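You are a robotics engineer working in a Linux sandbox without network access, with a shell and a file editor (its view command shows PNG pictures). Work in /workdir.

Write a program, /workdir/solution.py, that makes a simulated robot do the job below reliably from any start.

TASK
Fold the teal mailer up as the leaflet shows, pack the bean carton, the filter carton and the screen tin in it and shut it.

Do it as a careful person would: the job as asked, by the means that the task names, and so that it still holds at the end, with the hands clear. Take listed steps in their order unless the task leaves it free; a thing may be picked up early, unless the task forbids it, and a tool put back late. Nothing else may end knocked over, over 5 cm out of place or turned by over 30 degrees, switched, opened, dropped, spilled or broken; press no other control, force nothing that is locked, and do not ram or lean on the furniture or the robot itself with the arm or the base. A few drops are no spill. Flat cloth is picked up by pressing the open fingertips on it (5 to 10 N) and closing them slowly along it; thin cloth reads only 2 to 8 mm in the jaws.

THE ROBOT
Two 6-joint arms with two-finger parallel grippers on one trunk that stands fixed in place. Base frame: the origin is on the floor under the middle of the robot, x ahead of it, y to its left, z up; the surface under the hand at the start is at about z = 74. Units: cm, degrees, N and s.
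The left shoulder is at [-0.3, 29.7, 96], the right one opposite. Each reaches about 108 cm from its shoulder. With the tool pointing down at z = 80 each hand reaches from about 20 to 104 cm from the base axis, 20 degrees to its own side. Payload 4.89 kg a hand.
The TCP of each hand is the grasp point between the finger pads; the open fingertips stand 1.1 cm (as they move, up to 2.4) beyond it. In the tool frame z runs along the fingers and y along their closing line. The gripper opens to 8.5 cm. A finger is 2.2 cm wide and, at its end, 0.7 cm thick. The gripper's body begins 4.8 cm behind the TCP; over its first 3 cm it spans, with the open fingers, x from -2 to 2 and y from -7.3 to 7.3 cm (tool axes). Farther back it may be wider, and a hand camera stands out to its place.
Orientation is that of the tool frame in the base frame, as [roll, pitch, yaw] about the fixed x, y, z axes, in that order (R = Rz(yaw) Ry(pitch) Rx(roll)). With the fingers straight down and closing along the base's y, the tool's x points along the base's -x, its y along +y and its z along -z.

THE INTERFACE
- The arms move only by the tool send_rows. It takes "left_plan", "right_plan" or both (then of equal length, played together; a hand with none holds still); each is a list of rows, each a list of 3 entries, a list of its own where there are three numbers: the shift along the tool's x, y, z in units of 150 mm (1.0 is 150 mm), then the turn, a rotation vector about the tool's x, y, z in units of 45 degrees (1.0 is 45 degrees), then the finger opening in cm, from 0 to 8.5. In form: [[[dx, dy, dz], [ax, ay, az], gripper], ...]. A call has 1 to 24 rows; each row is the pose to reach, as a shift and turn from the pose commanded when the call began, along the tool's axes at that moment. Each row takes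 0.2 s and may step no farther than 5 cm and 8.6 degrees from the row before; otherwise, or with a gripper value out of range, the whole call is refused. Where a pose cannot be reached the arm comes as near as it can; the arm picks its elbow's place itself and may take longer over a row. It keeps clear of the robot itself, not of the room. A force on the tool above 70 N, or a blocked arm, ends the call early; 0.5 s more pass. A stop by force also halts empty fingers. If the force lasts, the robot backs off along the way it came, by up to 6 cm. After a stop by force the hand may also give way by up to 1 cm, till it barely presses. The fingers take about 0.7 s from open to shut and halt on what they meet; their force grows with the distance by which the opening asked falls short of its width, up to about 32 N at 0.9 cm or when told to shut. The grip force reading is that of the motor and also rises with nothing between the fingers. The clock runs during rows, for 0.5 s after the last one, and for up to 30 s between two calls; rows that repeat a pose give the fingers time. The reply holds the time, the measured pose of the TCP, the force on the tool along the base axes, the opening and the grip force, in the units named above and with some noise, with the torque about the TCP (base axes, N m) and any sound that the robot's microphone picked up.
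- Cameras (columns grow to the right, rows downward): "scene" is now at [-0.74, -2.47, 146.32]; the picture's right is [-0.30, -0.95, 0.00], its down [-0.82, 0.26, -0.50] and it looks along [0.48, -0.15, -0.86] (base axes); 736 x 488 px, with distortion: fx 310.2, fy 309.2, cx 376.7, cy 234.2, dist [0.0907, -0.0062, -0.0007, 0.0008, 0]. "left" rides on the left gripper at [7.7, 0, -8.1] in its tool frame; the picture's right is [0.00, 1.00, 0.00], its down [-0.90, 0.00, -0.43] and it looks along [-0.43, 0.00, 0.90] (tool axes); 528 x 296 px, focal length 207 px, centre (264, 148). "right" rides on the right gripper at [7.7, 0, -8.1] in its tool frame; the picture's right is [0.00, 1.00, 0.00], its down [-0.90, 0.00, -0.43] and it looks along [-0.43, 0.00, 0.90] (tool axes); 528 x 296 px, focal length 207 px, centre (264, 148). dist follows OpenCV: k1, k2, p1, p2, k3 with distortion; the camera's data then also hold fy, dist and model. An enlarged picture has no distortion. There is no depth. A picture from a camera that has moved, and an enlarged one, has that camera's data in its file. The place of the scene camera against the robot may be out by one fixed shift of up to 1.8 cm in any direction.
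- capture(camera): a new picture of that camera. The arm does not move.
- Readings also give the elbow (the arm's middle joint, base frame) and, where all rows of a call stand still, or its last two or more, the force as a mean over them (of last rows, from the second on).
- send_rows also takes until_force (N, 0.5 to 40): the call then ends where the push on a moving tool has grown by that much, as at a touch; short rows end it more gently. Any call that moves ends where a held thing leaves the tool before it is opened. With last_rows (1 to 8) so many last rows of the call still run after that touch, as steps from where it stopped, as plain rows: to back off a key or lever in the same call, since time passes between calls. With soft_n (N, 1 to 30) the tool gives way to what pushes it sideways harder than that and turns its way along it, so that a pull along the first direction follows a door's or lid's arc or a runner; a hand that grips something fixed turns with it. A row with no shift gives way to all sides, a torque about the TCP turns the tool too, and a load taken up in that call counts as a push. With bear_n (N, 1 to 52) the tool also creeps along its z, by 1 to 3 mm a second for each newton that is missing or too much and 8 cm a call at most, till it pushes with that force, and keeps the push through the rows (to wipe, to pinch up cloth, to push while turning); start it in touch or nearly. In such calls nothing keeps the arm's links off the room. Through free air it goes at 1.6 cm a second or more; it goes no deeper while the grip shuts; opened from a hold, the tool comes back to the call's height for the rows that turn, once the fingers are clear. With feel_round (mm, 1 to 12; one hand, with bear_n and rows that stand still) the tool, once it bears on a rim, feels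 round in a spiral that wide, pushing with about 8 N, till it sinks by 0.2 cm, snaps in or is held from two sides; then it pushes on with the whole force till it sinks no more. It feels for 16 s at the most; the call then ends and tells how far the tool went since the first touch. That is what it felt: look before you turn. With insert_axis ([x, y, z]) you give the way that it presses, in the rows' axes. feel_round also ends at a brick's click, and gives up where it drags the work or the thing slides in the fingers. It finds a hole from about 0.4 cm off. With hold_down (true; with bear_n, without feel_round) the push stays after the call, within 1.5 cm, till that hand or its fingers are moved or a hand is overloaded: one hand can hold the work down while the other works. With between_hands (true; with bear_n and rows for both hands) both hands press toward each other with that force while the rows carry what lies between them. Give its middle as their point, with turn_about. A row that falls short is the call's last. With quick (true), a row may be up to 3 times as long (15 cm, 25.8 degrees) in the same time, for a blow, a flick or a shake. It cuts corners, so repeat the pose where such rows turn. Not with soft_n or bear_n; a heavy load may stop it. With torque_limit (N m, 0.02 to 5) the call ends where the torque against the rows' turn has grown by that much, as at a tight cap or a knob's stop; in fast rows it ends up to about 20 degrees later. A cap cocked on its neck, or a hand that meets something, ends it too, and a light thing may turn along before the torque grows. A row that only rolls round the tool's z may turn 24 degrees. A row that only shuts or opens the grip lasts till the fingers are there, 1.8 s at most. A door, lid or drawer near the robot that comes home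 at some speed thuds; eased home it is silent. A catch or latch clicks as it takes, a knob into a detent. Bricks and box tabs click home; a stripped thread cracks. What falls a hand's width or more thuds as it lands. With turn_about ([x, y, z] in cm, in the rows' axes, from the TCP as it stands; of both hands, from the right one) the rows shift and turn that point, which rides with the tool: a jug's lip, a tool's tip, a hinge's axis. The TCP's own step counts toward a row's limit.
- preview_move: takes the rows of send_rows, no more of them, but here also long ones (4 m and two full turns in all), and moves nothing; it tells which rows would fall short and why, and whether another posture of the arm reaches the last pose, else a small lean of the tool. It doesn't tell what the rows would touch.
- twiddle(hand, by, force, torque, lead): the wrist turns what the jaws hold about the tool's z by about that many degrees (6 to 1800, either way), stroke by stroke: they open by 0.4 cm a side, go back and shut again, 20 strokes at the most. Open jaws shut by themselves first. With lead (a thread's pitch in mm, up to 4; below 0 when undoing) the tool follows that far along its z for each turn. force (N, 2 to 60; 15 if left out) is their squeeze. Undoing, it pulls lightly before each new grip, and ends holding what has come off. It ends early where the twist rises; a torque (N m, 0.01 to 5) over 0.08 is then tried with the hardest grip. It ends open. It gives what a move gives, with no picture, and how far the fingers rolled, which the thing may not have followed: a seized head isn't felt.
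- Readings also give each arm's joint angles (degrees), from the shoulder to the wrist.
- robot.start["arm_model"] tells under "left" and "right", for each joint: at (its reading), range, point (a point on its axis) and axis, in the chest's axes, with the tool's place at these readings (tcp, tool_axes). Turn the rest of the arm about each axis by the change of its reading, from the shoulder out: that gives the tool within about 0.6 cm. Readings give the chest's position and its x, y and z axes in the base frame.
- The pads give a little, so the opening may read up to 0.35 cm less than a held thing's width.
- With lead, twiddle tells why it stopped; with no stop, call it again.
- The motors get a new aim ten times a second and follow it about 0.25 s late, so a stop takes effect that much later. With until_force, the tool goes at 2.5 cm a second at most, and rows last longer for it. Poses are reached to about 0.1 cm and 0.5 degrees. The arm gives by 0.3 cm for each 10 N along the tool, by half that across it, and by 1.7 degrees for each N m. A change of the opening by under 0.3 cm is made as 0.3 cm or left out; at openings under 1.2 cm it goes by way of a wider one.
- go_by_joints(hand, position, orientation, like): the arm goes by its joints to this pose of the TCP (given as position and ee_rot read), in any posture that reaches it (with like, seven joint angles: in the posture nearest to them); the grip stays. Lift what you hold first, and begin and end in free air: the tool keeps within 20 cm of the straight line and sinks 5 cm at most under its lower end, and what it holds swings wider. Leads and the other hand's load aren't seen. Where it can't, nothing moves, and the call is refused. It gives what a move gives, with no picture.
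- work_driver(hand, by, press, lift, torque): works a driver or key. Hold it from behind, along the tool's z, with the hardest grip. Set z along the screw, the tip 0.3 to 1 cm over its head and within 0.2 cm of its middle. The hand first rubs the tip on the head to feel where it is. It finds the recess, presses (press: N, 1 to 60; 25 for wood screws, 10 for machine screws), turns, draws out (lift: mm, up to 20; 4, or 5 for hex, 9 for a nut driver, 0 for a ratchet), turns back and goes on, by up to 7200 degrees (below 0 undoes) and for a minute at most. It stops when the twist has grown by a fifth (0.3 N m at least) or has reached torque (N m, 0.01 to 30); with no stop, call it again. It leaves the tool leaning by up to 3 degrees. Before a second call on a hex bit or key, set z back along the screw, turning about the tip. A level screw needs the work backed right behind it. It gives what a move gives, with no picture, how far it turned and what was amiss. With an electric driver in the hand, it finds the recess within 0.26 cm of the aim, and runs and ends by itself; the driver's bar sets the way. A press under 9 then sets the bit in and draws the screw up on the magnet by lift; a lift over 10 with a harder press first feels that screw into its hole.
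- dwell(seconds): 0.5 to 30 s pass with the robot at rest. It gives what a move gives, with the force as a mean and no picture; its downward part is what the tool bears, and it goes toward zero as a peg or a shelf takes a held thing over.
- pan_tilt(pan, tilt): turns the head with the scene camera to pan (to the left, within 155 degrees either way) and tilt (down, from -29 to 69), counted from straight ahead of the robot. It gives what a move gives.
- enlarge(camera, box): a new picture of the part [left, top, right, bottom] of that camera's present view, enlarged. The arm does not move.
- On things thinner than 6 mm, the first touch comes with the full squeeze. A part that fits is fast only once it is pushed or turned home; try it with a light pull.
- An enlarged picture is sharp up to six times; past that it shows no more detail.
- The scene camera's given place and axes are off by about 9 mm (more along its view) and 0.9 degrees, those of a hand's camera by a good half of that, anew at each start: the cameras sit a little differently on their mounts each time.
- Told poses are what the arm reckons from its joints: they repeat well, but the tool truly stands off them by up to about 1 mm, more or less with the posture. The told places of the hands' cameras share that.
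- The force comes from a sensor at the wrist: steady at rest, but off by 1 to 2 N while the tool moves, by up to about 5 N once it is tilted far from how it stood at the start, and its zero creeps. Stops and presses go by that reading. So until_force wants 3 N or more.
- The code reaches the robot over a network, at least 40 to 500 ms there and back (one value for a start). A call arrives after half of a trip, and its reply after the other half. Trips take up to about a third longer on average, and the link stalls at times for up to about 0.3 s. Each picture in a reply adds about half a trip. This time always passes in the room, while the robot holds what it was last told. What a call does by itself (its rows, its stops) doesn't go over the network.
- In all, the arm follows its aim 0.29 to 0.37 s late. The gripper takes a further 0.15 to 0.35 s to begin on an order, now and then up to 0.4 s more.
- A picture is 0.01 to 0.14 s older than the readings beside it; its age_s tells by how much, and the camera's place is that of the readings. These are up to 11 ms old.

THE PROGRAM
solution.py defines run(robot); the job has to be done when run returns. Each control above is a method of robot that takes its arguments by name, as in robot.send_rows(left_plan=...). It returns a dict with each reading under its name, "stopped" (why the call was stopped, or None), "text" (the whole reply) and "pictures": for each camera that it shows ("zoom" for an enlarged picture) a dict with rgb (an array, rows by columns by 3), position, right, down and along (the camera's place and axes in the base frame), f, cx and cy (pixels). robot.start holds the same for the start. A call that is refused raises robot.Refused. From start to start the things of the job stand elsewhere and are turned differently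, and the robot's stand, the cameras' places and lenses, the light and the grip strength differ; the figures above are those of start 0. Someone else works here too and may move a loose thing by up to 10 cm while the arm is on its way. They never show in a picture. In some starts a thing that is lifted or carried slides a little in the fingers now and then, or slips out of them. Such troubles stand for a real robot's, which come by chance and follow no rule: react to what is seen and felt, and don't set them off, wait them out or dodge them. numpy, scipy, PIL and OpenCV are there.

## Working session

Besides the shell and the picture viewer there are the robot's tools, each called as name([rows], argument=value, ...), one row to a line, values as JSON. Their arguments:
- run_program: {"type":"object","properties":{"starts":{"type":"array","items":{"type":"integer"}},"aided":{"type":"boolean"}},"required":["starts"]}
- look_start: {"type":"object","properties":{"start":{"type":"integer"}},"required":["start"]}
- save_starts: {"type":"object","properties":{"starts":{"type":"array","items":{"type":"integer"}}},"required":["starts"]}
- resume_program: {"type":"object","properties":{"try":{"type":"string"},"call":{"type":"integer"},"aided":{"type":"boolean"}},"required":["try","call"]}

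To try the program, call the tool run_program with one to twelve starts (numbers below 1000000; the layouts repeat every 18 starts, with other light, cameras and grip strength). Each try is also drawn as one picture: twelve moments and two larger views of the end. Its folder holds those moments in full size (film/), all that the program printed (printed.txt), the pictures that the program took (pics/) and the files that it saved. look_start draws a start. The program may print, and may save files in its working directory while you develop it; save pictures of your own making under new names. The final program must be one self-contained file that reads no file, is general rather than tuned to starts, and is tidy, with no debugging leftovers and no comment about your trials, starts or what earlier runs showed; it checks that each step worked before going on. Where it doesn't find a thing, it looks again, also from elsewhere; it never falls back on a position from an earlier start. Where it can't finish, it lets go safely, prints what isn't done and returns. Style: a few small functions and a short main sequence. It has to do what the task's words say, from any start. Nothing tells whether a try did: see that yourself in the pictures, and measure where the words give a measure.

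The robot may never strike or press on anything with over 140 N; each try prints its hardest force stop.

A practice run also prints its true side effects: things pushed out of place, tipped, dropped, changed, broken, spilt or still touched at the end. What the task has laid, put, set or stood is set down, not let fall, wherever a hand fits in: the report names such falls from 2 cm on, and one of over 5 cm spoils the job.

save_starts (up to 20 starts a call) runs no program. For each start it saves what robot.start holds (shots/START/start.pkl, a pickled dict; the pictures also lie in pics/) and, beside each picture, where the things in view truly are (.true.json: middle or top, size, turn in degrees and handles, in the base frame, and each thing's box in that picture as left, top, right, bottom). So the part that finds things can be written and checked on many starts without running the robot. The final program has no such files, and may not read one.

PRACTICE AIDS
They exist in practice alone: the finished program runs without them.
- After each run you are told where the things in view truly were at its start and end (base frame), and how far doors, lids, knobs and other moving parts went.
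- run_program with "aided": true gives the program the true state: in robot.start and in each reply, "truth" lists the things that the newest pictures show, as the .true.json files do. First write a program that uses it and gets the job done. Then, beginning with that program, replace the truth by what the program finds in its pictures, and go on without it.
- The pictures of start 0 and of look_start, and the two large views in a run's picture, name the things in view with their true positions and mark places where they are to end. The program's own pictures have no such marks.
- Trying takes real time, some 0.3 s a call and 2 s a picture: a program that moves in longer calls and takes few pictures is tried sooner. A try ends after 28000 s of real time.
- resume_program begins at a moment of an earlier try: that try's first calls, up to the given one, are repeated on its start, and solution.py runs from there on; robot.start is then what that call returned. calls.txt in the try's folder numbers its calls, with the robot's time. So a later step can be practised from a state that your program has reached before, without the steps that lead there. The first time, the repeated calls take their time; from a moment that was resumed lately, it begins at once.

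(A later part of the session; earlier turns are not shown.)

run_program(starts=[209,210,211,212,213,214,215,216,217,218,219,220])

```text
start 209: the program ran to its end; ended at 651 s after 380 calls; force stops 0; side effects: none; picture: runs/069_start209/film.png
truly, at the start (base frame, cm): teal mailer middle [53.9, 26.1, 74.1], turned -78.0 degrees; bean carton middle [53.7, -15.3, 74.9], turned 171.0 degrees; teal mailer inside top [54.3, 26.2, 74.3], turned -78.0 degrees; filter carton middle [46.0, -0.9, 74.8], turned -81.0 degrees; screen tin middle [70.7, 4.3, 74.8], turned 17.0 degrees; teal mailer left back ear middle [60.7, 39.9, 74.1], turned to 0.0 degrees (shut 90.0, open 0.0); teal mailer left lid wing middle [70.2, 41.1, 74.1], turned to 0.0 degrees (shut 90.0, open 0.0); coffee flask middle [60.1, -28.6, 77.9], turned -90.0 degrees; teal mailer right inner wall middle [58.2, 5.2, 74.1], turned to 0.0 degrees (shut 90.0, open 0.0); teal mailer left wall top middle [50.4, 43.3, 74.1], turned to 0.0 degrees (shut 90.0, open 0.0); teal mailer left inner wall middle [49.6, 47.1, 74.1], turned to 0.0 degrees (shut 90.0, open 0.0); flask funnel middle [50.1, -28.6, 74.8], turned -90.0 degrees; teal mailer left outer wall middle [51.2, 39.4, 74.1], turned to -0.0 degrees (shut 90.0, open 0.0); brew glass middle [70.1, -28.5, 79.0], turned -90.0 degrees; teal mailer right wall top middle [57.4, 9.0, 74.1], turned to 0.0 degrees (shut 90.0, open 0.0); teal mailer lid middle [72.5, 30.0, 74.1], turned to -0.0 degrees (shut 90.0, open 0.0)
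truly, at the end (base frame, cm): teal mailer middle [53.5, 26.5, 74.1], turned -76.0 degrees; teal mailer left wall top middle [51.2, 35.7, 81.5], turned to 81.2 degrees (shut 90.0, open 0.0); teal mailer right wall top middle [55.8, 17.3, 81.5], turned to 81.7 degrees (shut 90.0, open 0.0); teal mailer left lid wing middle [51.6, 34.7, 78.5], turned to 95.9 degrees (shut 90.0, open 0.0); teal mailer right lid wing middle [55.6, 18.4, 78.5], turned to 97.0 degrees (shut 90.0, open 0.0); teal mailer left outer wall middle [51.1, 36.1, 77.8], turned to 89.7 degrees (shut 90.0, open 0.0); teal mailer left inner wall middle [51.3, 35.4, 78.0], turned to 98.2 degrees (shut 90.0, open 0.0); teal mailer right outer wall middle [55.9, 16.9, 77.8], turned to 89.7 degrees (shut 90.0, open 0.0); teal mailer right inner wall middle [55.7, 17.6, 78.0], turned to 97.7 degrees (shut 90.0, open 0.0); teal mailer right front ear middle [52.6, 16.5, 77.7], turned to 89.5 degrees (shut 90.0, open 0.0); teal mailer lid middle [53.5, 26.5, 81.2], turned to 91.3 degrees (shut 90.0, open 0.0); teal mailer back wall middle [59.2, 27.9, 77.8], turned to 91.0 degrees (shut 90.0, open 0.0); teal mailer front wall middle [47.7, 25.1, 77.8], turned to 89.3 degrees (shut 90.0, open 0.0); teal mailer tuck flap middle [48.0, 25.2, 77.7], turned to 88.4 degrees (shut 90.0, open 0.0); mailer leaflet middle [98.7, 15.2, 87.3], turned -87.0 degrees
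truly, parts that move: teal mailer left back ear turns from 90 (shut) to 0 (open) degrees: 0 at the start, -27.9 to 132.9 on the way, 89.5 at the end; teal mailer left lid wing turns from 90 (shut) to 0 (open) degrees: 0 at the start, -0.3 to 162.2 on the way, 95.9 at the end; teal mailer right inner wall turns from 90 (shut) to 0 (open) degrees: 0 at the start, -0.1 to 110.8 on the way, 97.7 at the end; teal mailer left wall top turns from 90 (shut) to 0 (open) degrees: 0 at the start, -0.1 to 99.6 on the way, 81.2 at the end; teal mailer left inner wall turns from 90 (shut) to 0 (open) degrees: 0 at the start, 0 to 108.9 on the way, 98.2 at the end; teal mailer left outer wall turns from 90 (shut) to 0 (open) degrees: -0 at the start, -0 to 90.3 on the way, 89.7 at the end; teal mailer right wall top turns from 90 (shut) to 0 (open) degrees: 0 at the start, -0.1 to 99.1 on the way, 81.7 at the end; teal mailer lid turns from 90 (shut) to 0 (open) degrees: -0 at the start, -66.1 to 91.3 on the way, 91.3 at the end
the fingers missed the screen tin: trying again

start 210: the program ran to its end; ended at 588 s after 340 calls; force stops 0; side effects: none; picture: runs/069_start210/film.png
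truly, at the start (base frame, cm): teal mailer middle [52.1, 4.1, 74.1], turned -87.0 degrees; bean carton middle [39.0, -19.2, 74.9], turned -98.0 degrees; teal mailer inside top [52.5, 4.2, 74.3], turned -87.0 degrees; filter carton middle [69.0, -28.7, 74.8], turned -165.0 degrees; screen tin middle [54.0, -29.8, 74.8], turned -68.0 degrees; water tank middle [65.1, -47.7, 79.6], turned -90.0 degrees; brew glass middle [65.1, -38.5, 79.0], turned -90.0 degrees; coffee flask middle [55.1, -38.6, 77.9], turned -90.0 degrees; teal mailer back wall middle [61.6, 4.7, 74.1], turned to -0.0 degrees (shut 90.0, open 0.0); glass rack middle [65.1, -43.1, 75.7], turned -90.0 degrees; teal mailer lid middle [71.0, 5.3, 74.1], turned to -0.0 degrees (shut 90.0, open 0.0); drip sieve middle [55.1, -48.1, 74.7], turned -90.0 degrees; teal mailer left back ear middle [60.8, 16.8, 74.1], turned to 0.0 degrees (shut 90.0, open 0.0); teal mailer left lid wing middle [70.3, 16.7, 74.1], turned to 0.0 degrees (shut 90.0, open 0.0); flask funnel middle [45.1, -38.6, 74.8], turned -90.0 degrees; tank lid middle [45.1, -48.1, 74.8], turned -90.0 degrees
truly, at the end (base frame, cm): teal mailer middle [51.1, 3.7, 74.1], turned -85.0 degrees; teal mailer left wall top middle [50.3, 13.2, 81.5], turned to 81.4 degrees (shut 90.0, open 0.0); teal mailer right wall top middle [51.9, -5.8, 81.5], turned to 83.2 degrees (shut 90.0, open 0.0); teal mailer left lid wing middle [50.6, 12.1, 78.5], turned to 94.9 degrees (shut 90.0, open 0.0); teal mailer right lid wing middle [52.0, -4.7, 78.5], turned to 95.7 degrees (shut 90.0, open 0.0); teal mailer left outer wall middle [50.3, 13.5, 77.8], turned to 89.7 degrees (shut 90.0, open 0.0); teal mailer left inner wall middle [50.4, 12.8, 78.0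], turned to 97.9 degrees (shut 90.0, open 0.0); teal mailer right outer wall middle [52.0, -6.1, 77.8], turned to 89.7 degrees (shut 90.0, open 0.0); teal mailer right inner wall middle [51.9, -5.4, 77.9], turned to 96.1 degrees (shut 90.0, open 0.0); teal mailer lid middle [51.2, 3.7, 81.2], turned to 91.3 degrees (shut 90.0, open 0.0); teal mailer back wall middle [57.0, 4.2, 77.8], turned to 91.0 degrees (shut 90.0, open 0.0); teal mailer front wall middle [45.2, 3.2, 77.8], turned to 89.3 degrees (shut 90.0, open 0.0); teal mailer tuck flap middle [45.5, 3.2, 77.7], turned to 88.4 degrees (shut 90.0, open 0.0); coffee flask middle [55.1, -38.6, 77.9], turned -90.0 degrees; brew glass middle [65.1, -38.5, 79.0], turned -90.0 degrees; flask funnel middle [45.1, -38.6, 74.8], turned -90.0 degrees
truly, parts that move: teal mailer back wall turns from 90 (shut) to 0 (open) degrees: -0 at the start, -0 to 147.3 on the way, 91 at the end; teal mailer lid turns from 90 (shut) to 0 (open) degrees: -0 at the start, -65.2 to 91.3 on the way, 91.3 at the end; teal mailer left back ear turns from 90 (shut) to 0 (open) degrees: 0 at the start, -28.3 to 135.5 on the way, 89.5 at the end; teal mailer left lid wing turns from 90 (shut) to 0 (open) degrees: 0 at the start, 0 to 160.4 on the way, 94.9 at the end; teal mailer right wall top turns from 90 (shut) to 0 (open) degrees: 0 at the start, 0 to 98.8 on the way, 83.2 at the end; teal mailer left wall top turns from 90 (shut) to 0 (open) degrees: 0 at the start, 0 to 99.7 on the way, 81.4 at the end; teal mailer left outer wall turns from 90 (shut) to 0 (open) degrees: -0 at the start, -0 to 90.3 on the way, 89.7 at the end; teal mailer right inner wall turns from 90 (shut) to 0 (open) degrees: 0 at the start, 0 to 109.8 on the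 way, 96.1 at the end

start 211: the program ran to its end; ended at 597 s after 340 calls; force stops 0; side effects: none; picture: runs/069_start211/film.png
truly, at the start (base frame, cm): teal mailer middle [41.1, 25.8, 74.1], turned -106.0 degrees; bean carton middle [58.8, -1.3, 74.9], turned -161.0 degrees; teal mailer inside top [41.5, 25.6, 74.3], turned -106.0 degrees; filter carton middle [36.6, -8.8, 74.8], turned 124.0 degrees; screen tin middle [50.0, -13.3, 74.8], turned 146.0 degrees; brew glass middle [60.1, -28.5, 79.0], turned -90.0 degrees; teal mailer left wall top middle [46.0, 42.5, 74.1], turned to 0.0 degrees (shut 90.0, open 0.0); coffee flask middle [50.1, -28.6, 77.9], turned -90.0 degrees; teal mailer left inner wall middle [47.0, 46.3, 74.1], turned to 0.0 degrees (shut 90.0, open 0.0); teal mailer left outer wall middle [44.8, 38.7, 74.1], turned to -0.0 degrees (shut 90.0, open 0.0); teal mailer left back ear middle [53.5, 34.8, 74.1], turned to 0.0 degrees (shut 90.0, open 0.0); water tank middle [60.1, -37.7, 79.6], turned -90.0 degrees; teal mailer left front ear middle [35.4, 40.0, 74.1], turned to -0.0 degrees (shut 90.0, open 0.0); glass rack middle [60.1, -33.1, 75.7], turned -90.0 degrees; teal mailer left lid wing middle [62.5, 31.5, 74.1], turned to 0.0 degrees (shut 90.0, open 0.0); flask funnel middle [40.1, -28.6, 74.8], turned -90.0 degrees
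truly, at the end (base frame, cm): teal mailer left wall top middle [45.6, 36.7, 81.5], turned to 81.6 degrees (shut 90.0, open 0.0); teal mailer right wall top middle [44.5, 17.7, 81.5], turned to 82.4 degrees (shut 90.0, open 0.0); teal mailer left lid wing middle [45.6, 35.6, 78.5], turned to 95.8 degrees (shut 90.0, open 0.0); teal mailer right lid wing middle [44.7, 18.8, 78.5], turned to 96.0 degrees (shut 90.0, open 0.0); teal mailer left outer wall middle [45.6, 37.1, 77.8], turned to 89.7 degrees (shut 90.0, open 0.0); teal mailer right outer wall middle [44.5, 17.4, 77.8], turned to 89.7 degrees (shut 90.0, open 0.0); teal mailer left inner wall middle [45.5, 36.4, 78.0], turned to 97.8 degrees (shut 90.0, open 0.0); teal mailer right inner wall middle [44.5, 18.1, 77.9], turned to 97.0 degrees (shut 90.0, open 0.0); teal mailer right front ear middle [41.2, 17.9, 77.7], turned to 89.5 degrees (shut 90.0, open 0.0); teal mailer lid middle [45.1, 27.2, 81.2], turned to 91.3 degrees (shut 90.0, open 0.0); teal mailer back wall middle [50.9, 26.9, 77.8], turned to 91.0 degrees (shut 90.0, open 0.0); teal mailer front wall middle [39.1, 27.6, 77.8], turned to 89.3 degrees (shut 90.0, open 0.0); teal mailer tuck flap middle [39.4, 27.5, 77.7], turned to 88.4 degrees (shut 90.0, open 0.0)
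truly, parts that move: teal mailer left wall top turns from 90 (shut) to 0 (open) degrees: 0 at the start, 0 to 99.8 on the way, 81.6 at the end; teal mailer left inner wall turns from 90 (shut) to 0 (open) degrees: 0 at the start, 0 to 108.5 on the way, 97.8 at the end; teal mailer left outer wall turns from 90 (shut) to 0 (open) degrees: -0 at the start, -0 to 90.3 on the way, 89.7 at the end; teal mailer left back ear turns from 90 (shut) to 0 (open) degrees: 0 at the start, -27.9 to 137.9 on the way, 89.5 at the end; teal mailer left front ear turns from 90 (shut) to 0 (open) degrees: -0 at the start, -25.9 to 148.7 on the way, 89.5 at the end; teal mailer left lid wing turns from 90 (shut) to 0 (open) degrees: 0 at the start, -0.3 to 161.9 on the way, 95.8 at the end; teal mailer right wall top turns from 90 (shut) to 0 (open) degrees: 0 at the start, 0 to 99.1 on the way, 82.4 at the end; teal mailer right outer wall turns from 90 (shut) to 0 (open) degrees: -0 at the start, -0 to 90.3 on the way, 89.7 at the end

start 212: the program ran to its end; ended at 839 s after 500 calls; force stops 0; side effects: none; picture: runs/069_start212/film.png
truly, at the start (base frame, cm): teal mailer middle [45.3, 11.8, 74.1], turned -85.0 degrees; bean carton middle [70.0, -27.3, 74.9], turned 141.0 degrees; teal mailer inside top [45.7, 11.9, 74.3], turned -85.0 degrees; filter carton middle [58.4, -16.4, 74.8], turned 18.0 degrees; screen tin middle [48.2, -20.7, 74.8], turned 115.0 degrees; brew glass middle [65.1, -38.5, 79.0], turned -90.0 degrees; coffee flask middle [55.1, -38.6, 77.9], turned -90.0 degrees; water tank middle [65.1, -47.7, 79.6], turned -90.0 degrees; teal mailer left back ear middle [53.5, 24.8, 74.1], turned to 0.0 degrees (shut 90.0,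 open 0.0); teal mailer back wall middle [54.8, 12.7, 74.1], turned to -0.0 degrees (shut 90.0, open 0.0); glass rack middle [65.1, -43.1, 75.7], turned -90.0 degrees; teal mailer left outer wall middle [44.0, 25.3, 74.1], turned to -0.0 degrees (shut 90.0, open 0.0); teal mailer left lid wing middle [63.1, 24.9, 74.1], turned to 0.0 degrees (shut 90.0, open 0.0); teal mailer left wall top middle [43.7, 29.2, 74.1], turned to 0.0 degrees (shut 90.0, open 0.0); teal mailer lid middle [64.1, 13.6, 74.1], turned to -0.0 degrees (shut 90.0, open 0.0); teal mailer left inner wall middle [43.3, 33.1, 74.1], turned to 0.0 degrees (shut 90.0, open 0.0)
truly, at the end (base frame, cm): teal mailer middle [46.1, 12.7, 74.1], turned -81.0 degrees; teal mailer right lid wing middle [46.8, 4.3, 82.4], turned to 95.4 degrees (shut 90.0, open 0.0); teal mailer left lid wing middle [44.3, 21.0, 82.5], turned to 95.8 degrees (shut 90.0, open 0.0); teal mailer right wall top middle [47.5, 3.3, 81.5], turned to 83.1 degrees (shut 90.0, open 0.0); teal mailer left wall top middle [44.6, 22.1, 81.5], turned to 83.2 degrees (shut 90.0, open 0.0); teal mailer tuck flap middle [39.4, 11.7, 86.7], turned to 55.8 degrees (shut 90.0, open 0.0); teal mailer lid middle [47.1, 12.9, 84.7], turned to 54.6 degrees (shut 90.0, open 0.0); teal mailer right outer wall middle [47.5, 3.0, 77.8], turned to 89.7 degrees (shut 90.0, open 0.0); teal mailer left outer wall middle [44.6, 22.4, 77.8], turned to 89.7 degrees (shut 90.0, open 0.0); teal mailer right inner wall middle [47.4, 3.7, 77.9], turned to 96.3 degrees (shut 90.0, open 0.0); teal mailer back wall middle [51.8, 13.6, 77.8], turned to 91.0 degrees (shut 90.0, open 0.0); teal mailer front wall middle [40.3, 11.8, 77.8], turned to 90.9 degrees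 (shut 90.0, open 0.0); coffee flask middle [55.1, -38.6, 77.9], turned -90.0 degrees; brew glass middle [65.1, -38.5, 79.0], turned -90.0 degrees; flask funnel middle [45.1, -38.6, 74.8], turned -90.0 degrees
truly, parts that move: teal mailer left back ear turns from 90 (shut) to 0 (open) degrees: 0 at the start, -34.3 to 137 on the way, 89.5 at the end; teal mailer back wall turns from 90 (shut) to 0 (open) degrees: -0 at the start, -0 to 148.7 on the way, 91 at the end; teal mailer left outer wall turns from 90 (shut) to 0 (open) degrees: -0 at the start, -0 to 90.3 on the way, 89.7 at the end; teal mailer left lid wing turns from 90 (shut) to 0 (open) degrees: 0 at the start, 0 to 161.9 on the way, 95.8 at the end; teal mailer left wall top turns from 90 (shut) to 0 (open) degrees: 0 at the start, 0 to 99.7 on the way, 83.2 at the end; teal mailer lid turns from 90 (shut) to 0 (open) degrees: -0 at the start, -67.2 to 86.6 on the way, 54.6 at the end; teal mailer left inner wall turns from 90 (shut) to 0 (open) degrees: 0 at the start, 0 to 109.2 on the way, 96.2 at the end; teal mailer right wall top turns from 90 (shut) to 0 (open) degrees: 0 at the start, -0.1 to 98.7 on the way, 83.1 at the end
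the front wall did not come up: trying again
the front wall did not come up: trying again
the filter carton slipped out of the fingers: trying again
the lid springs open: trying again
the tuck flap does not go in: trying again
the tuck flap does not go in: trying again
The mailer is not packed and shut: the lid springs open

start 213: the program ran to its end; ended at 691 s after 364 calls; force stops 0; side effects: none; picture: runs/069_start213/film.png
truly, at the start (base frame, cm): teal mailer middle [43.0, 11.9, 74.1], turned -100.0 degrees; bean carton middle [31.2, -23.4, 74.9], turned 104.0 degrees; teal mailer inside top [43.4, 11.8, 74.3], turned -100.0 degrees; filter carton middle [51.3, -15.5, 74.8], turned 10.0 degrees; screen tin middle [28.6, -9.3, 74.8], turned 139.0 degrees; brew glass middle [55.1, -38.5, 79.0], turned -90.0 degrees; glass rack middle [55.1, -43.1, 75.7], turned -90.0 degrees; coffee flask middle [45.1, -38.6, 77.9], turned -90.0 degrees; water tank middle [55.1, -47.7, 79.6], turned -90.0 degrees; teal mailer right lid wing middle [59.6, -2.7, 74.1], turned to 0.0 degrees (shut 90.0, open 0.0); teal mailer back wall middle [52.4, 10.2, 74.1], turned to -0.0 degrees (shut 90.0, open 0.0); teal mailer left back ear middle [54.4, 22.2, 74.1], turned to 0.0 degrees (shut 90.0, open 0.0); teal mailer lid middle [61.6, 8.6, 74.1], turned to -0.0 degrees (shut 90.0, open 0.0); teal mailer left lid wing middle [63.6, 19.8, 74.1], turned to 0.0 degrees (shut 90.0, open 0.0); teal mailer left outer wall middle [45.4, 25.2, 74.1], turned to -0.0 degrees (shut 90.0, open 0.0); teal mailer right back ear middle [50.1, -1.7, 74.1], turned to 0.0 degrees (shut 90.0, open 0.0)
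truly, at the end (base frame, cm): teal mailer middle [45.2, 13.5, 74.1], turned -96.0 degrees; teal mailer left wall top middle [46.2, 23.0, 81.5], turned to 81.8 degrees (shut 90.0, open 0.0); teal mailer right wall top middle [44.1, 4.0, 81.5], turned to 80.9 degrees (shut 90.0, open 0.0); teal mailer left lid wing middle [46.2, 21.8, 78.5], turned to 97.7 degrees (shut 90.0, open 0.0); teal mailer right lid wing middle [44.4, 5.2, 78.5], turned to 97.3 degrees (shut 90.0, open 0.0); teal mailer left outer wall middle [46.3, 23.3, 77.8], turned to 89.7 degrees (shut 90.0, open 0.0); teal mailer right outer wall middle [44.1, 3.7, 77.8], turned to 89.7 degrees (shut 90.0, open 0.0); teal mailer left inner wall middle [46.2, 22.6, 78.0], turned to 97.6 degrees (shut 90.0, open 0.0); teal mailer right inner wall middle [44.1, 4.4, 78.0], turned to 98.5 degrees (shut 90.0, open 0.0); teal mailer right front ear middle [40.8, 4.4, 77.7], turned to 89.5 degrees (shut 90.0, open 0.0); teal mailer lid middle [45.2, 13.5, 81.2], turned to 91.3 degrees (shut 90.0, open 0.0); teal mailer back wall middle [51.0, 12.8, 77.8], turned to 91.0 degrees (shut 90.0, open 0.0); teal mailer front wall middle [39.3, 14.2, 77.8], turned to 89.3 degrees (shut 90.0, open 0.0); teal mailer tuck flap middle [39.6, 14.1, 77.7], turned to 88.4 degrees (shut 90.0, open 0.0); mailer leaflet middle [84.5, 13.2, 87.3], turned -91.0 degrees; brew glass middle [55.1, -38.5, 79.0], turned -90.0 degrees
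truly, parts that move: teal mailer right lid wing turns from 90 (shut) to 0 (open) degrees: 0 at the start, 0 to 163.7 on the way, 97.3 at the end; teal mailer back wall turns from 90 (shut) to 0 (open) degrees: -0 at the start, -0 to 147.2 on the way, 91 at the end; teal mailer left back ear turns from 90 (shut) to 0 (open) degrees: 0 at the start, -27.9 to 133.9 on the way, 89.5 at the end; teal mailer lid turns from 90 (shut) to 0 (open) degrees: -0 at the start, -64.4 to 91.3 on the way, 91.3 at the end; teal mailer left lid wing turns from 90 (shut) to 0 (open) degrees: 0 at the start, -0.4 to 164.8 on the way, 97.7 at the end; teal mailer left outer wall turns from 90 (shut) to 0 (open) degrees: -0 at the start, -0 to 90.3 on the way, 89.7 at the end; teal mailer right back ear turns from 90 (shut) to 0 (open) degrees: 0 at the start, -27.9 to 131.5 on the way, 89.5 at the end; teal mailer left wall top turns from 90 (shut) to 0 (open) degrees: 0 at the start, 0 to 99.7 on the way, 81.8 at the end

start 214: the program ran to its end; ended at 861 s after 455 calls; force stops 0; side effects: none; picture: runs/069_start214/film.png
truly, at the start (base frame, cm): teal mailer middle [40.8, 27.4, 74.1], turned -87.0 degrees; bean carton middle [45.9, -11.8, 74.9], turned 1.0 degrees; teal mailer inside top [41.2, 27.4, 74.3], turned -87.0 degrees; filter carton middle [55.1, -2.0, 74.8], turned -93.0 degrees; screen tin middle [59.0, -12.3, 74.8], turned -34.0 degrees; mailer leaflet middle [84.4, 23.9, 87.3], turned -88.0 degrees; teal mailer left lid wing middle [59.1, 39.9, 74.1], turned to 0.0 degrees (shut 90.0, open 0.0); teal mailer tuck flap middle [68.8, 29.0, 74.1], turned to -0.0 degrees (shut 90.0, open 0.0); teal mailer lid middle [59.7, 28.5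, 74.1], turned to -0.0 degrees (shut 90.0, open 0.0); brew glass middle [55.1, -28.5, 79.0], turned -90.0 degrees; teal mailer left back ear middle [49.5, 40.1, 74.1], turned to 0.0 degrees (shut 90.0, open 0.0); teal mailer back wall middle [50.4, 28.0, 74.1], turned to -0.0 degrees (shut 90.0, open 0.0); coffee flask middle [45.1, -28.6, 77.9], turned -90.0 degrees; teal mailer right inner wall middle [42.0, 6.0, 74.1], turned to 0.0 degrees (shut 90.0, open 0.0); teal mailer right lid wing middle [60.4, 17.1, 74.1], turned to 0.0 degrees (shut 90.0, open 0.0); teal mailer right wall top middle [41.8, 10.0, 74.1], turned to 0.0 degrees (shut 90.0, open 0.0)
truly, at the end (base frame, cm): teal mailer left wall top middle [42.1, 35.3, 81.5], turned to 81.7 degrees (shut 90.0, open 0.0); teal mailer right wall top middle [43.1, 16.3, 81.5], turned to 81.5 degrees (shut 90.0, open 0.0); teal mailer left lid wing middle [42.3, 34.2, 78.5], turned to 95.9 degrees (shut 90.0, open 0.0); teal mailer right lid wing middle [43.2, 17.5, 78.5], turned to 96.6 degrees (shut 90.0, open 0.0); teal mailer left outer wall middle [42.1, 35.7, 77.8], turned to 89.7 degrees (shut 90.0, open 0.0); teal mailer right outer wall middle [43.1, 16.0, 77.8], turned to 89.7 degrees (shut 90.0, open 0.0); teal mailer left inner wall middle [42.1, 35.0, 78.0], turned to 97.7 degrees (shut 90.0, open 0.0); teal mailer right inner wall middle [43.0, 16.7, 78.0], turned to 97.8 degrees (shut 90.0, open 0.0); teal mailer right front ear middle [39.8, 16.2, 77.7], turned to 89.5 degrees (shut 90.0, open 0.0); teal mailer lid middle [42.6, 25.8, 81.2], turned to 91.3 degrees (shut 90.0, open 0.0); teal mailer back wall middle [48.4, 26.1, 77.8], turned to 91.0 degrees (shut 90.0, open 0.0); teal mailer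 front wall middle [36.7, 25.5, 77.8], turned to 89.3 degrees (shut 90.0, open 0.0); teal mailer tuck flap middle [37.0, 25.5, 77.7], turned to 88.4 degrees (shut 90.0, open 0.0)
truly, parts that move: teal mailer left lid wing turns from 90 (shut) to 0 (open) degrees: 0 at the start, -0.2 to 162.2 on the way, 95.9 at the end; teal mailer tuck flap turns from 90 (shut) to 0 (open) degrees: -0 at the start, -1.4 to 120 on the way, 88.4 at the end; teal mailer lid turns from 90 (shut) to 0 (open) degrees: -0 at the start, -65.3 to 91.3 on the way, 91.3 at the end; teal mailer left back ear turns from 90 (shut) to 0 (open) degrees: 0 at the start, -29.8 to 135.2 on the way, 89.5 at the end; teal mailer back wall turns from 90 (shut) to 0 (open) degrees: -0 at the start, -0 to 147.7 on the way, 91 at the end; teal mailer right inner wall turns from 90 (shut) to 0 (open) degrees: 0 at the start, -0.1 to 111.1 on the way, 97.8 at the end; teal mailer right lid wing turns from 90 (shut) to 0 (open) degrees: 0 at the start, 0 to 162.6 on the way, 96.6 at the end; teal mailer right wall top turns from 90 (shut) to 0 (open) degrees: 0 at the start, -0.1 to 98.8 on the way, 81.5 at the end
the right tabs did not click home: trying again

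start 215: the program ran to its end; ended at 640 s after 340 calls; force stops 0; side effects: none; picture: runs/069_start215/film.png
truly, at the start (base frame, cm): teal mailer middle [42.7, 2.4, 74.1], turned -82.0 degrees; bean carton middle [39.8, -30.2, 74.9], turned -132.0 degrees; teal mailer inside top [43.1, 2.4, 74.3], turned -82.0 degrees; filter carton middle [58.1, -16.6, 74.8], turned -171.0 degrees; screen tin middle [62.2, -28.8, 74.8], turned -39.0 degrees; teal mailer lid middle [61.4, 5.0, 74.1], turned to -0.0 degrees (shut 90.0, open 0.0); teal mailer tuck flap middle [70.4, 6.3, 74.1], turned to -0.0 degrees (shut 90.0, open 0.0); teal mailer left lid wing middle [59.8, 16.3, 74.1], turned to 0.0 degrees (shut 90.0, open 0.0); teal mailer back wall middle [52.1, 3.7, 74.1], turned to -0.0 degrees (shut 90.0, open 0.0); brew glass middle [60.1, -43.5, 79.0], turned -90.0 degrees; teal mailer left back ear middle [50.3, 15.7, 74.1], turned to 0.0 degrees (shut 90.0, open 0.0); teal mailer right lid wing middle [63.0, -6.3, 74.1], turned to 0.0 degrees (shut 90.0, open 0.0); mailer leaflet middle [87.9, 7.6, 87.3], turned -90.0 degrees; water tank middle [60.1, -52.7, 79.6], turned -90.0 degrees; coffee flask middle [50.1, -43.6, 77.9], turned -90.0 degrees; teal mailer right back ear middle [53.7, -8.3, 74.1], turned to 0.0 degrees (shut 90.0, open 0.0)
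truly, at the end (base frame, cm): teal mailer left wall top middle [43.2, 13.9, 81.5], turned to 81.9 degrees (shut 90.0, open 0.0); teal mailer right wall top middle [46.5, -4.8, 81.5], turned to 81.7 degrees (shut 90.0, open 0.0); teal mailer left lid wing middle [43.6, 12.8, 78.5], turned to 96.2 degrees (shut 90.0, open 0.0); teal mailer right lid wing middle [46.5, -3.7, 78.5], turned to 95.9 degrees (shut 90.0, open 0.0); teal mailer left outer wall middle [43.2, 14.2, 77.8], turned to 89.7 degrees (shut 90.0, open 0.0); teal mailer right outer wall middle [46.6, -5.2, 77.8], turned to 89.7 degrees (shut 90.0, open 0.0); teal mailer left inner wall middle [43.3, 13.5, 78.0], turned to 97.5 degrees (shut 90.0, open 0.0); teal mailer right inner wall middle [46.4, -4.5, 78.0], turned to 97.6 degrees (shut 90.0, open 0.0); teal mailer lid middle [44.9, 4.5, 81.2], turned to 91.3 degrees (shut 90.0, open 0.0); teal mailer back wall middle [50.6, 5.5, 77.8], turned to 91.0 degrees (shut 90.0, open 0.0); teal mailer front wall middle [39.0, 3.5, 77.8], turned to 89.3 degrees (shut 90.0, open 0.0); teal mailer tuck flap middle [39.3, 3.6, 77.7], turned to 88.4 degrees (shut 90.0, open 0.0); coffee flask middle [50.1, -43.6, 77.9], turned -90.0 degrees; brew glass middle [60.1, -43.5, 79.0], turned -90.0 degrees
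truly, parts that move: teal mailer lid turns from 90 (shut) to 0 (open) degrees: -0 at the start, -65.7 to 91.3 on the way, 91.3 at the end; teal mailer tuck flap turns from 90 (shut) to 0 (open) degrees: -0 at the start, -0.5 to 119.1 on the way, 88.4 at the end; teal mailer left lid wing turns from 90 (shut) to 0 (open) degrees: 0 at the start, -0.8 to 162.7 on the way, 96.2 at the end; teal mailer back wall turns from 90 (shut) to 0 (open) degrees: -0 at the start, -0 to 147.7 on the way, 91 at the end; teal mailer left back ear turns from 90 (shut) to 0 (open) degrees: 0 at the start, -29.8 to 135.8 on the way, 89.5 at the end; teal mailer right lid wing turns from 90 (shut) to 0 (open) degrees: 0 at the start, -0.3 to 165 on the way, 95.9 at the end; teal mailer right back ear turns from 90 (shut) to 0 (open) degrees: 0 at the start, -29.8 to 136.6 on the way, 89.5 at the end; teal mailer right wall top turns from 90 (shut) to 0 (open) degrees: 0 at the start, 0 to 98.9 on the way, 81.7 at the end

start 216: the program ran to its end; ended at 590 s after 336 calls; force stops 0; side effects: none; picture: runs/069_start216/film.png
truly, at the start (base frame, cm): teal mailer middle [36.6, 3.5, 74.1], turned -111.0 degrees; bean carton middle [32.4, -30.4, 74.9], turned -91.0 degrees; teal mailer inside top [36.9, 3.4, 74.3], turned -111.0 degrees; filter carton middle [42.2, -26.3, 74.8], turned -153.0 degrees; screen tin middle [55.3, -31.3, 74.8], turned 59.0 degrees; water tank middle [55.1, -52.7, 79.6], turned -90.0 degrees; brew glass middle [55.1, -43.5, 79.0], turned -90.0 degrees; glass rack middle [55.1, -48.1, 75.7], turned -90.0 degrees; coffee flask middle [45.1, -43.6, 77.9], turned -90.0 degrees; drip sieve middle [45.1, -53.1, 74.7], turned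 -90.0 degrees; teal mailer left lid wing middle [58.3, 7.5, 74.1], turned to 0.0 degrees (shut 90.0, open 0.0); teal mailer left back ear middle [49.7, 11.5, 74.1], turned to 0.0 degrees (shut 90.0, open 0.0); teal mailer lid middle [54.3, -3.2, 74.1], turned to -0.0 degrees (shut 90.0, open 0.0); teal mailer back wall middle [45.5, 0.1, 74.1], turned to -0.0 degrees (shut 90.0, open 0.0); teal mailer left outer wall middle [41.3, 16.1, 74.1], turned to -0.0 degrees (shut 90.0, open 0.0); teal mailer left wall top middle [42.7, 19.9, 74.1], turned to 0.0 degrees (shut 90.0, open 0.0)
truly, at the end (base frame, cm): teal mailer middle [45.5, 8.8, 74.1], turned -98.0 degrees; teal mailer left wall top middle [46.7, 18.2, 81.5], turned to 82.8 degrees (shut 90.0, open 0.0); teal mailer right wall top middle [44.2, -0.6, 81.5], turned to 82.1 degrees (shut 90.0, open 0.0); teal mailer left lid wing middle [46.7, 17.1, 78.5], turned to 96.0 degrees (shut 90.0, open 0.0); teal mailer right lid wing middle [44.5, 0.5, 78.5], turned to 96.3 degrees (shut 90.0, open 0.0); teal mailer left outer wall middle [46.8, 18.6, 77.8], turned to 89.7 degrees (shut 90.0, open 0.0); teal mailer right outer wall middle [44.1, -1.0, 77.8], turned to 89.7 degrees (shut 90.0, open 0.0); teal mailer left inner wall middle [46.7, 17.9, 77.9], turned to 96.6 degrees (shut 90.0, open 0.0); teal mailer right inner wall middle [44.2, -0.3, 77.9], turned to 97.3 degrees (shut 90.0, open 0.0); teal mailer right front ear middle [40.9, -0.2, 77.7], turned to 89.5 degrees (shut 90.0, open 0.0); teal mailer lid middle [45.5, 8.8, 81.2], turned to 91.3 degrees (shut 90.0, open 0.0); teal mailer back wall middle [51.2, 8.0, 77.8], turned to 91.0 degrees (shut 90.0, open 0.0); teal mailer front wall middle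 [39.6, 9.6, 77.8], turned to 89.3 degrees (shut 90.0, open 0.0); teal mailer tuck flap middle [39.9, 9.6, 77.7], turned to 88.4 degrees (shut 90.0, open 0.0); mailer leaflet middle [83.7, 6.1, 87.3], turned -91.0 degrees
truly, parts that move: teal mailer left lid wing turns from 90 (shut) to 0 (open) degrees: 0 at the start, -0.4 to 161.9 on the way, 96 at the end; teal mailer left back ear turns from 90 (shut) to 0 (open) degrees: 0 at the start, -29.2 to 135.6 on the way, 89.5 at the end; teal mailer lid turns from 90 (shut) to 0 (open) degrees: -0 at the start, -64.2 to 91.3 on the way, 91.3 at the end; teal mailer back wall turns from 90 (shut) to 0 (open) degrees: -0 at the start, -0 to 147.6 on the way, 91 at the end; teal mailer left outer wall turns from 90 (shut) to 0 (open) degrees: -0 at the start, -0 to 90.3 on the way, 89.7 at the end; teal mailer left wall top turns from 90 (shut) to 0 (open) degrees: 0 at the start, 0 to 99.7 on the way, 82.8 at the end; teal mailer right inner wall turns from 90 (shut) to 0 (open) degrees: 0 at the start, 0 to 102.6 on the way, 97.3 at the end; teal mailer right wall top turns from 90 (shut) to 0 (open) degrees: 0 at the start, 0 to 99.1 on the way, 82.1 at the end

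start 217: the program ran to its end; ended at 631 s after 374 calls; force stops 0; side effects: none; picture: runs/069_start217/film.png
truly, at the start (base frame, cm): teal mailer middle [45.8, -4.3, 74.1], turned -73.0 degrees; bean carton middle [39.9, -33.8, 74.9], turned -136.0 degrees; teal mailer inside top [46.2, -4.2, 74.3], turned -73.0 degrees; filter carton middle [60.3, -33.5, 74.8], turned 137.0 degrees; screen tin middle [67.5, -22.3, 74.8], turned 66.0 degrees; coffee flask middle [55.1, -43.6, 77.9], turned -90.0 degrees; flask funnel middle [45.1, -43.6, 74.8], turned -90.0 degrees; brew glass middle [65.1, -43.5, 79.0], turned -90.0 degrees; teal mailer back wall middle [55.0, -1.5, 74.1], turned to -0.0 degrees (shut 90.0, open 0.0); tank lid middle [45.1, -53.1, 74.8], turned -90.0 degrees; teal mailer lid middle [64.0, 1.2, 74.1], turned to -0.0 degrees (shut 90.0, open 0.0); teal mailer right inner wall middle [52.0, -24.8, 74.1], turned to 0.0 degrees (shut 90.0, open 0.0); water tank middle [65.1, -52.7, 79.6], turned -90.0 degrees; teal mailer left back ear middle [51.3, 10.1, 74.1], turned to 0.0 degrees (shut 90.0, open 0.0); drip sieve middle [55.1, -53.1, 74.7], turned -90.0 degrees; teal mailer left lid wing middle [60.7, 12.1, 74.1], turned to 0.0 degrees (shut 90.0, open 0.0)
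truly, at the end (base frame, cm): teal mailer middle [44.8, -4.3, 74.1], turned -77.0 degrees; teal mailer left wall top middle [42.6, 4.9, 81.5], turned to 81.6 degrees (shut 90.0, open 0.0); teal mailer right wall top middle [47.0, -13.6, 81.5], turned to 81.2 degrees (shut 90.0, open 0.0); teal mailer left lid wing middle [43.0, 3.9, 78.5], turned to 96.7 degrees (shut 90.0, open 0.0); teal mailer right lid wing middle [46.9, -12.5, 78.5], turned to 96.4 degrees (shut 90.0, open 0.0); teal mailer left outer wall middle [42.5, 5.3, 77.8], turned to 89.7 degrees (shut 90.0, open 0.0); teal mailer right outer wall middle [47.1, -13.9, 77.8], turned to 89.7 degrees (shut 90.0, open 0.0); teal mailer left inner wall middle [42.7, 4.6, 78.0], turned to 97.7 degrees (shut 90.0, open 0.0); teal mailer right inner wall middle [46.9, -13.2, 78.0], turned to 98.1 degrees (shut 90.0, open 0.0); teal mailer left front ear middle [39.4, 4.2, 77.7], turned to 89.5 degrees (shut 90.0, open 0.0); teal mailer lid middle [44.8, -4.3, 81.2], turned to 91.3 degrees (shut 90.0, open 0.0); teal mailer back wall middle [50.5, -3.0, 77.8], turned to 91.0 degrees (shut 90.0, open 0.0); teal mailer front wall middle [39.0, -5.7, 77.8], turned to 89.3 degrees (shut 90.0, open 0.0); teal mailer tuck flap middle [39.3, -5.6, 77.7], turned to 88.4 degrees (shut 90.0, open 0.0); coffee flask middle [55.1, -43.6, 77.9], turned -90.0 degrees; brew glass middle [65.1, -43.5, 79.0], turned -90.0 degrees
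truly, parts that move: teal mailer back wall turns from 90 (shut) to 0 (open) degrees: -0 at the start, -0 to 146.5 on the way, 91 at the end; teal mailer lid turns from 90 (shut) to 0 (open) degrees: -0 at the start, -64.1 to 91.3 on the way, 91.3 at the end; teal mailer right inner wall turns from 90 (shut) to 0 (open) degrees: 0 at the start, 0 to 110.7 on the way, 98.1 at the end; teal mailer left back ear turns from 90 (shut) to 0 (open) degrees: 0 at the start, -27.7 to 135.4 on the way, 89.5 at the end; teal mailer left lid wing turns from 90 (shut) to 0 (open) degrees: 0 at the start, -0.2 to 163.6 on the way, 96.7 at the end; teal mailer left inner wall turns from 90 (shut) to 0 (open) degrees: 0 at the start, 0 to 109.6 on the way, 97.7 at the end; teal mailer left wall top turns from 90 (shut) to 0 (open) degrees: 0 at the start, 0 to 99.7 on the way, 81.6 at the end; teal mailer right outer wall turns from 90 (shut) to 0 (open) degrees: -0 at the start, -0 to 90.3 on the way, 89.7 at the end
the fingers missed the screen tin: trying again

start 218: the program ran to its end; ended at 729 s after 394 calls; force stops 0; side effects: none; picture: runs/069_start218/film.png
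truly, at the start (base frame, cm): teal mailer middle [34.7, 18.6, 74.1], turned -75.0 degrees; bean carton middle [39.2, -23.6, 74.9], turned 177.0 degrees; teal mailer inside top [35.1, 18.7, 74.3], turned -75.0 degrees; filter carton middle [53.9, -15.2, 74.8], turned 84.0 degrees; screen tin middle [39.6, -15.6, 74.8], turned -104.0 degrees; brew glass middle [55.1, -33.5, 79.0], turned -90.0 degrees; water tank middle [55.1, -42.7, 79.6], turned -90.0 degrees; glass rack middle [55.1, -38.1, 75.7], turned -90.0 degrees; teal mailer lid middle [53.0, 23.6, 74.1], turned to -0.0 degrees (shut 90.0, open 0.0); teal mailer tuck flap middle [61.7, 26.0, 74.1], turned to -0.0 degrees (shut 90.0, open 0.0); teal mailer left lid wing middle [50.0, 34.6, 74.1], turned to 0.0 degrees (shut 90.0, open 0.0); coffee flask middle [45.1, -33.6, 77.9], turned -90.0 degrees; teal mailer right lid wing middle [56.0, 12.6, 74.1], turned to 0.0 degrees (shut 90.0, open 0.0); teal mailer back wall middle [44.0, 21.1, 74.1], turned to -0.0 degrees (shut 90.0, open 0.0); mailer leaflet middle [83.1, 21.6, 87.3], turned -90.0 degrees; teal mailer left back ear middle [40.6, 32.8, 74.1], turned to 0.0 degrees (shut 90.0, open 0.0)
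truly, at the end (base frame, cm): teal mailer middle [45.3, 23.8, 74.1], turned -79.0 degrees; teal mailer left wall top middle [43.5, 33.2, 81.5], turned to 81.7 degrees (shut 90.0, open 0.0); teal mailer right wall top middle [47.0, 14.5, 81.5], turned to 81.1 degrees (shut 90.0, open 0.0); teal mailer left lid wing middle [43.8, 32.1, 78.5], turned to 96.0 degrees (shut 90.0, open 0.0); teal mailer right lid wing middle [47.0, 15.6, 78.5], turned to 95.9 degrees (shut 90.0, open 0.0); teal mailer left outer wall middle [43.4, 33.5, 77.8], turned to 89.7 degrees (shut 90.0, open 0.0); teal mailer right outer wall middle [47.1, 14.1, 77.8], turned to 89.7 degrees (shut 90.0, open 0.0); teal mailer left inner wall middle [43.5, 32.8, 78.0], turned to 97.7 degrees (shut 90.0, open 0.0); teal mailer right inner wall middle [47.0, 14.8, 78.0], turned to 98.3 degrees (shut 90.0, open 0.0); teal mailer right front ear middle [43.8, 13.9, 77.7], turned to 89.5 degrees (shut 90.0, open 0.0); teal mailer lid middle [45.3, 23.8, 81.2], turned to 91.3 degrees (shut 90.0, open 0.0); teal mailer back wall middle [51.0, 24.9, 77.8], turned to 91.0 degrees (shut 90.0, open 0.0); teal mailer front wall middle [39.4, 22.7, 77.8], turned to 89.3 degrees (shut 90.0, open 0.0); teal mailer tuck flap middle [39.7, 22.8, 77.7], turned to 88.4 degrees (shut 90.0, open 0.0); mailer leaflet middle [83.1, 21.6, 87.3], turned -90.0 degrees
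truly, parts that move: teal mailer lid turns from 90 (shut) to 0 (open) degrees: -0 at the start, -65.9 to 91.3 on the way, 91.3 at the end; teal mailer tuck flap turns from 90 (shut) to 0 (open) degrees: -0 at the start, -1 to 118.6 on the way, 88.4 at the end; teal mailer left lid wing turns from 90 (shut) to 0 (open) degrees: 0 at the start, 0 to 161.9 on the way, 96 at the end; teal mailer right lid wing turns from 90 (shut) to 0 (open) degrees: 0 at the start, -0.1 to 161.9 on the way, 95.9 at the end; teal mailer back wall turns from 90 (shut) to 0 (open) degrees: -0 at the start, -0 to 148.6 on the way, 91 at the end; teal mailer left back ear turns from 90 (shut) to 0 (open) degrees: 0 at the start, -34 to 133.5 on the way, 89.5 at the end; teal mailer right wall top turns from 90 (shut) to 0 (open) degrees: 0 at the start, 0 to 99.1 on the way, 81.1 at the end; teal mailer left wall top turns from 90 (shut) to 0 (open) degrees: 0 at the start, 0 to 99.8 on the way, 81.7 at the end
the front wall did not come up: trying again

start 219: the program ran to its end; ended at 722 s after 342 calls; force stops 0; side effects: none; picture: runs/069_start219/film.png
truly, at the start (base frame, cm): teal mailer middle [53.8, 15.4, 74.1], turned -69.0 degrees; bean carton middle [47.4, -15.2, 74.9], turned 57.0 degrees; teal mailer inside top [54.1, 15.6, 74.3], turned -69.0 degrees; filter carton middle [66.7, -15.6, 74.8], turned -120.0 degrees; screen tin middle [73.6, 0.4, 74.8], turned 102.0 degrees; brew glass middle [70.1, -28.5, 79.0], turned -90.0 degrees; coffee flask middle [60.1, -28.6, 77.9], turned -90.0 degrees; water tank middle [70.1, -37.7, 79.6], turned -90.0 degrees; glass rack middle [70.1, -33.1, 75.7], turned -90.0 degrees; teal mailer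 right inner wall middle [61.5, -4.5, 74.1], turned to 0.0 degrees (shut 90.0, open 0.0); flask funnel middle [50.1, -28.6, 74.8], turned -90.0 degrees; teal mailer left outer wall middle [48.9, 28.0, 74.1], turned to -0.0 degrees (shut 90.0, open 0.0); drip sieve middle [60.1, -38.1, 74.7], turned -90.0 degrees; teal mailer left back ear middle [58.1, 30.2, 74.1], turned to 0.0 degrees (shut 90.0, open 0.0); teal mailer left wall top middle [47.4, 31.7, 74.1], turned to 0.0 degrees (shut 90.0, open 0.0); teal mailer back wall middle [62.7, 18.9, 74.1], turned to -0.0 degrees (shut 90.0, open 0.0)
truly, at the end (base frame, cm): teal mailer middle [52.7, 15.3, 74.1], turned -77.0 degrees; teal mailer left wall top middle [50.7, 24.6, 81.5], turned to 81.9 degrees (shut 90.0, open 0.0); teal mailer right wall top middle [54.8, 6.0, 81.5], turned to 81.2 degrees (shut 90.0, open 0.0); teal mailer left lid wing middle [51.0, 23.6, 78.5], turned to 95.9 degrees (shut 90.0, open 0.0); teal mailer right lid wing middle [54.7, 7.2, 78.5], turned to 96.8 degrees (shut 90.0, open 0.0); teal mailer left outer wall middle [50.6, 24.9, 77.8], turned to 89.7 degrees (shut 90.0, open 0.0); teal mailer left inner wall middle [50.7, 24.2, 78.0], turned to 97.5 degrees (shut 90.0, open 0.0); teal mailer right outer wall middle [54.9, 5.7, 77.8], turned to 89.7 degrees (shut 90.0, open 0.0); teal mailer right inner wall middle [54.8, 6.4, 78.0], turned to 98.2 degrees (shut 90.0, open 0.0); teal mailer lid middle [52.8, 15.3, 81.2], turned to 91.3 degrees (shut 90.0, open 0.0); teal mailer back wall middle [58.4, 16.6, 77.8], turned to 91.0 degrees (shut 90.0, open 0.0); teal mailer front wall middle [46.9, 14.0, 77.8], turned to 89.3 degrees (shut 90.0, open 0.0); teal mailer tuck flap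 middle [47.2, 14.1, 77.7], turned to 88.4 degrees (shut 90.0, open 0.0); coffee flask middle [60.1, -28.6, 77.9], turned -90.0 degrees; brew glass middle [70.1, -28.5, 79.0], turned -90.0 degrees; flask funnel middle [50.1, -28.6, 74.8], turned -90.0 degrees
truly, parts that move: teal mailer right inner wall turns from 90 (shut) to 0 (open) degrees: 0 at the start, -0.1 to 109.2 on the way, 98.2 at the end; teal mailer left outer wall turns from 90 (shut) to 0 (open) degrees: -0 at the start, -0 to 90.3 on the way, 89.7 at the end; teal mailer left back ear turns from 90 (shut) to 0 (open) degrees: 0 at the start, -27.9 to 136.2 on the way, 89.5 at the end; teal mailer left wall top turns from 90 (shut) to 0 (open) degrees: 0 at the start, 0 to 99.8 on the way, 81.9 at the end; teal mailer back wall turns from 90 (shut) to 0 (open) degrees: -0 at the start, -0 to 147.2 on the way, 91 at the end; teal mailer right wall top turns from 90 (shut) to 0 (open) degrees: 0 at the start, -0.1 to 99.1 on the way, 81.2 at the end; teal mailer right outer wall turns from 90 (shut) to 0 (open) degrees: -0 at the start, -0 to 90.3 on the way, 89.7 at the end; teal mailer left inner wall turns from 90 (shut) to 0 (open) degrees: 0 at the start, 0 to 108.3 on the way, 97.5 at the end

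start 220: the program ran to its end; ended at 670 s after 379 calls; force stops 0; side effects: none; picture: runs/069_start220/film.png
truly, at the start (base frame, cm): teal mailer middle [34.3, 27.3, 74.1], turned -115.0 degrees; bean carton middle [40.9, -12.6, 74.9], turned -8.0 degrees; teal mailer inside top [34.7, 27.2, 74.3], turned -115.0 degrees; filter carton middle [58.6, 0.2, 74.8], turned 89.0 degrees; screen tin middle [45.8, -2.4, 74.8], turned -130.0 degrees; teal mailer left inner wall middle [43.4, 46.7, 74.1], turned to 0.0 degrees (shut 90.0, open 0.0); teal mailer left back ear middle [48.0, 34.4, 74.1], turned to 0.0 degrees (shut 90.0, open 0.0); teal mailer left lid wing middle [56.3, 29.7, 74.1], turned to 0.0 degrees (shut 90.0, open 0.0); teal mailer left wall top middle [41.7, 43.2, 74.1], turned to 0.0 degrees (shut 90.0, open 0.0); teal mailer left outer wall middle [40.0, 39.6, 74.1], turned to -0.0 degrees (shut 90.0, open 0.0); brew glass middle [50.1, -28.5, 79.0], turned -90.0 degrees; teal mailer right lid wing middle [46.7, 9.0, 74.1], turned to 0.0 degrees (shut 90.0, open 0.0); mailer leaflet middle [77.7, 20.3, 87.3], turned -90.0 degrees; teal mailer back wall middle [43.0, 23.3, 74.1], turned to -0.0 degrees (shut 90.0, open 0.0); teal mailer left front ear middle [30.9, 42.3, 74.1], turned to -0.0 degrees (shut 90.0, open 0.0); teal mailer lid middle [51.5, 19.3, 74.1], turned to -0.0 degrees (shut 90.0, open 0.0)
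truly, at the end (base frame, cm): teal mailer middle [44.8, 27.5, 74.1], turned -91.0 degrees; teal mailer left wall top middle [45.0, 37.0, 81.5], turned to 82.3 degrees (shut 90.0, open 0.0); teal mailer right wall top middle [44.7, 18.0, 81.5], turned to 81.4 degrees (shut 90.0, open 0.0); teal mailer left lid wing middle [45.1, 35.9, 78.5], turned to 95.7 degrees (shut 90.0, open 0.0); teal mailer right lid wing middle [44.9, 19.1, 78.5], turned to 95.7 degrees (shut 90.0, open 0.0); teal mailer left outer wall middle [45.0, 37.3, 77.8], turned to 89.7 degrees (shut 90.0, open 0.0); teal mailer right outer wall middle [44.7, 17.6, 77.8], turned to 89.7 degrees (shut 90.0, open 0.0); teal mailer right inner wall middle [44.7, 18.4, 78.0], turned to 98.0 degrees (shut 90.0, open 0.0); teal mailer left inner wall middle [45.0, 36.6, 77.9], turned to 97.1 degrees (shut 90.0, open 0.0); teal mailer right front ear middle [41.4, 18.0, 77.7], turned to 89.5 degrees (shut 90.0, open 0.0); teal mailer lid middle [44.9, 27.5, 81.2], turned to 91.3 degrees (shut 90.0, open 0.0); teal mailer back wall middle [50.7, 27.4, 77.8], turned to 91.0 degrees (shut 90.0, open 0.0); teal mailer front wall middle [38.9, 27.6, 77.8], turned to 89.3 degrees (shut 90.0, open 0.0); teal mailer tuck flap middle [39.2, 27.6, 77.7], turned to 88.4 degrees (shut 90.0, open 0.0); mailer leaflet middle [77.7, 20.3, 87.3], turned -90.0 degrees
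truly, parts that move: teal mailer left inner wall turns from 90 (shut) to 0 (open) degrees: 0 at the start, -0.1 to 108.5 on the way, 97.1 at the end; teal mailer left back ear turns from 90 (shut) to 0 (open) degrees: 0 at the start, -37.2 to 132.7 on the way, 89.5 at the end; teal mailer left lid wing turns from 90 (shut) to 0 (open) degrees: 0 at the start, -0.3 to 161.8 on the way, 95.7 at the end; teal mailer left wall top turns from 90 (shut) to 0 (open) degrees: 0 at the start, -0.1 to 99.7 on the way, 82.3 at the end; teal mailer left outer wall turns from 90 (shut) to 0 (open) degrees: -0 at the start, -0 to 90.3 on the way, 89.7 at the end; teal mailer right lid wing turns from 90 (shut) to 0 (open) degrees: 0 at the start, 0 to 161.6 on the way, 95.7 at the end; teal mailer back wall turns from 90 (shut) to 0 (open) degrees: -0 at the start, -0 to 149.4 on the way, 91 at the end; teal mailer left front ear turns from 90 (shut) to 0 (open) degrees: -0 at the start, -23.8 to 149 on the way, 89.5 at the end
```

```bash
cd /workdir; P=runs/069_start212/pics; ls $P/*.png | tail -75 | xargs -n1 basename | tr '\n' ' '
```

```text
284_left.png 285_right.png 303_zoom.png 304_left.png 305_right.png 324_zoom.png 325_left.png 326_right.png 328_zoom.png 329_right.png 330_right.png 332_zoom.png 333_right.png 339_right.png 346_right.png 349_zoom.png 350_left.png 351_right.png 353_zoom.png 354_right.png 355_right.png 357_zoom.png 358_right.png 366_right.png 368_right.png 375_zoom.png 376_left.png 377_right.png 379_zoom.png 380_right.png 381_right.png 383_zoom.png 384_right.png 390_right.png 397_right.png 400_zoom.png 401_left.png 402_right.png 404_zoom.png 405_right.png 406_right.png 408_zoom.png 409_right.png 415_right.png 422_right.png 425_zoom.png 426_left.png 427_right.png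 429_left.png 430_right.png 454_zoom.png 455_left.png 456_right.png 458_left.png 459_right.png 462_zoom.png 463_left.png 464_right.png 466_left.png 467_right.png 488_zoom.png 489_left.png 490_right.png 492_left.png 493_right.png 513_zoom.png 514_left.png 515_right.png 517_left.png 518_right.png 545_zoom.png 546_left.png 547_right.png 549_left.png 550_right.png 
```

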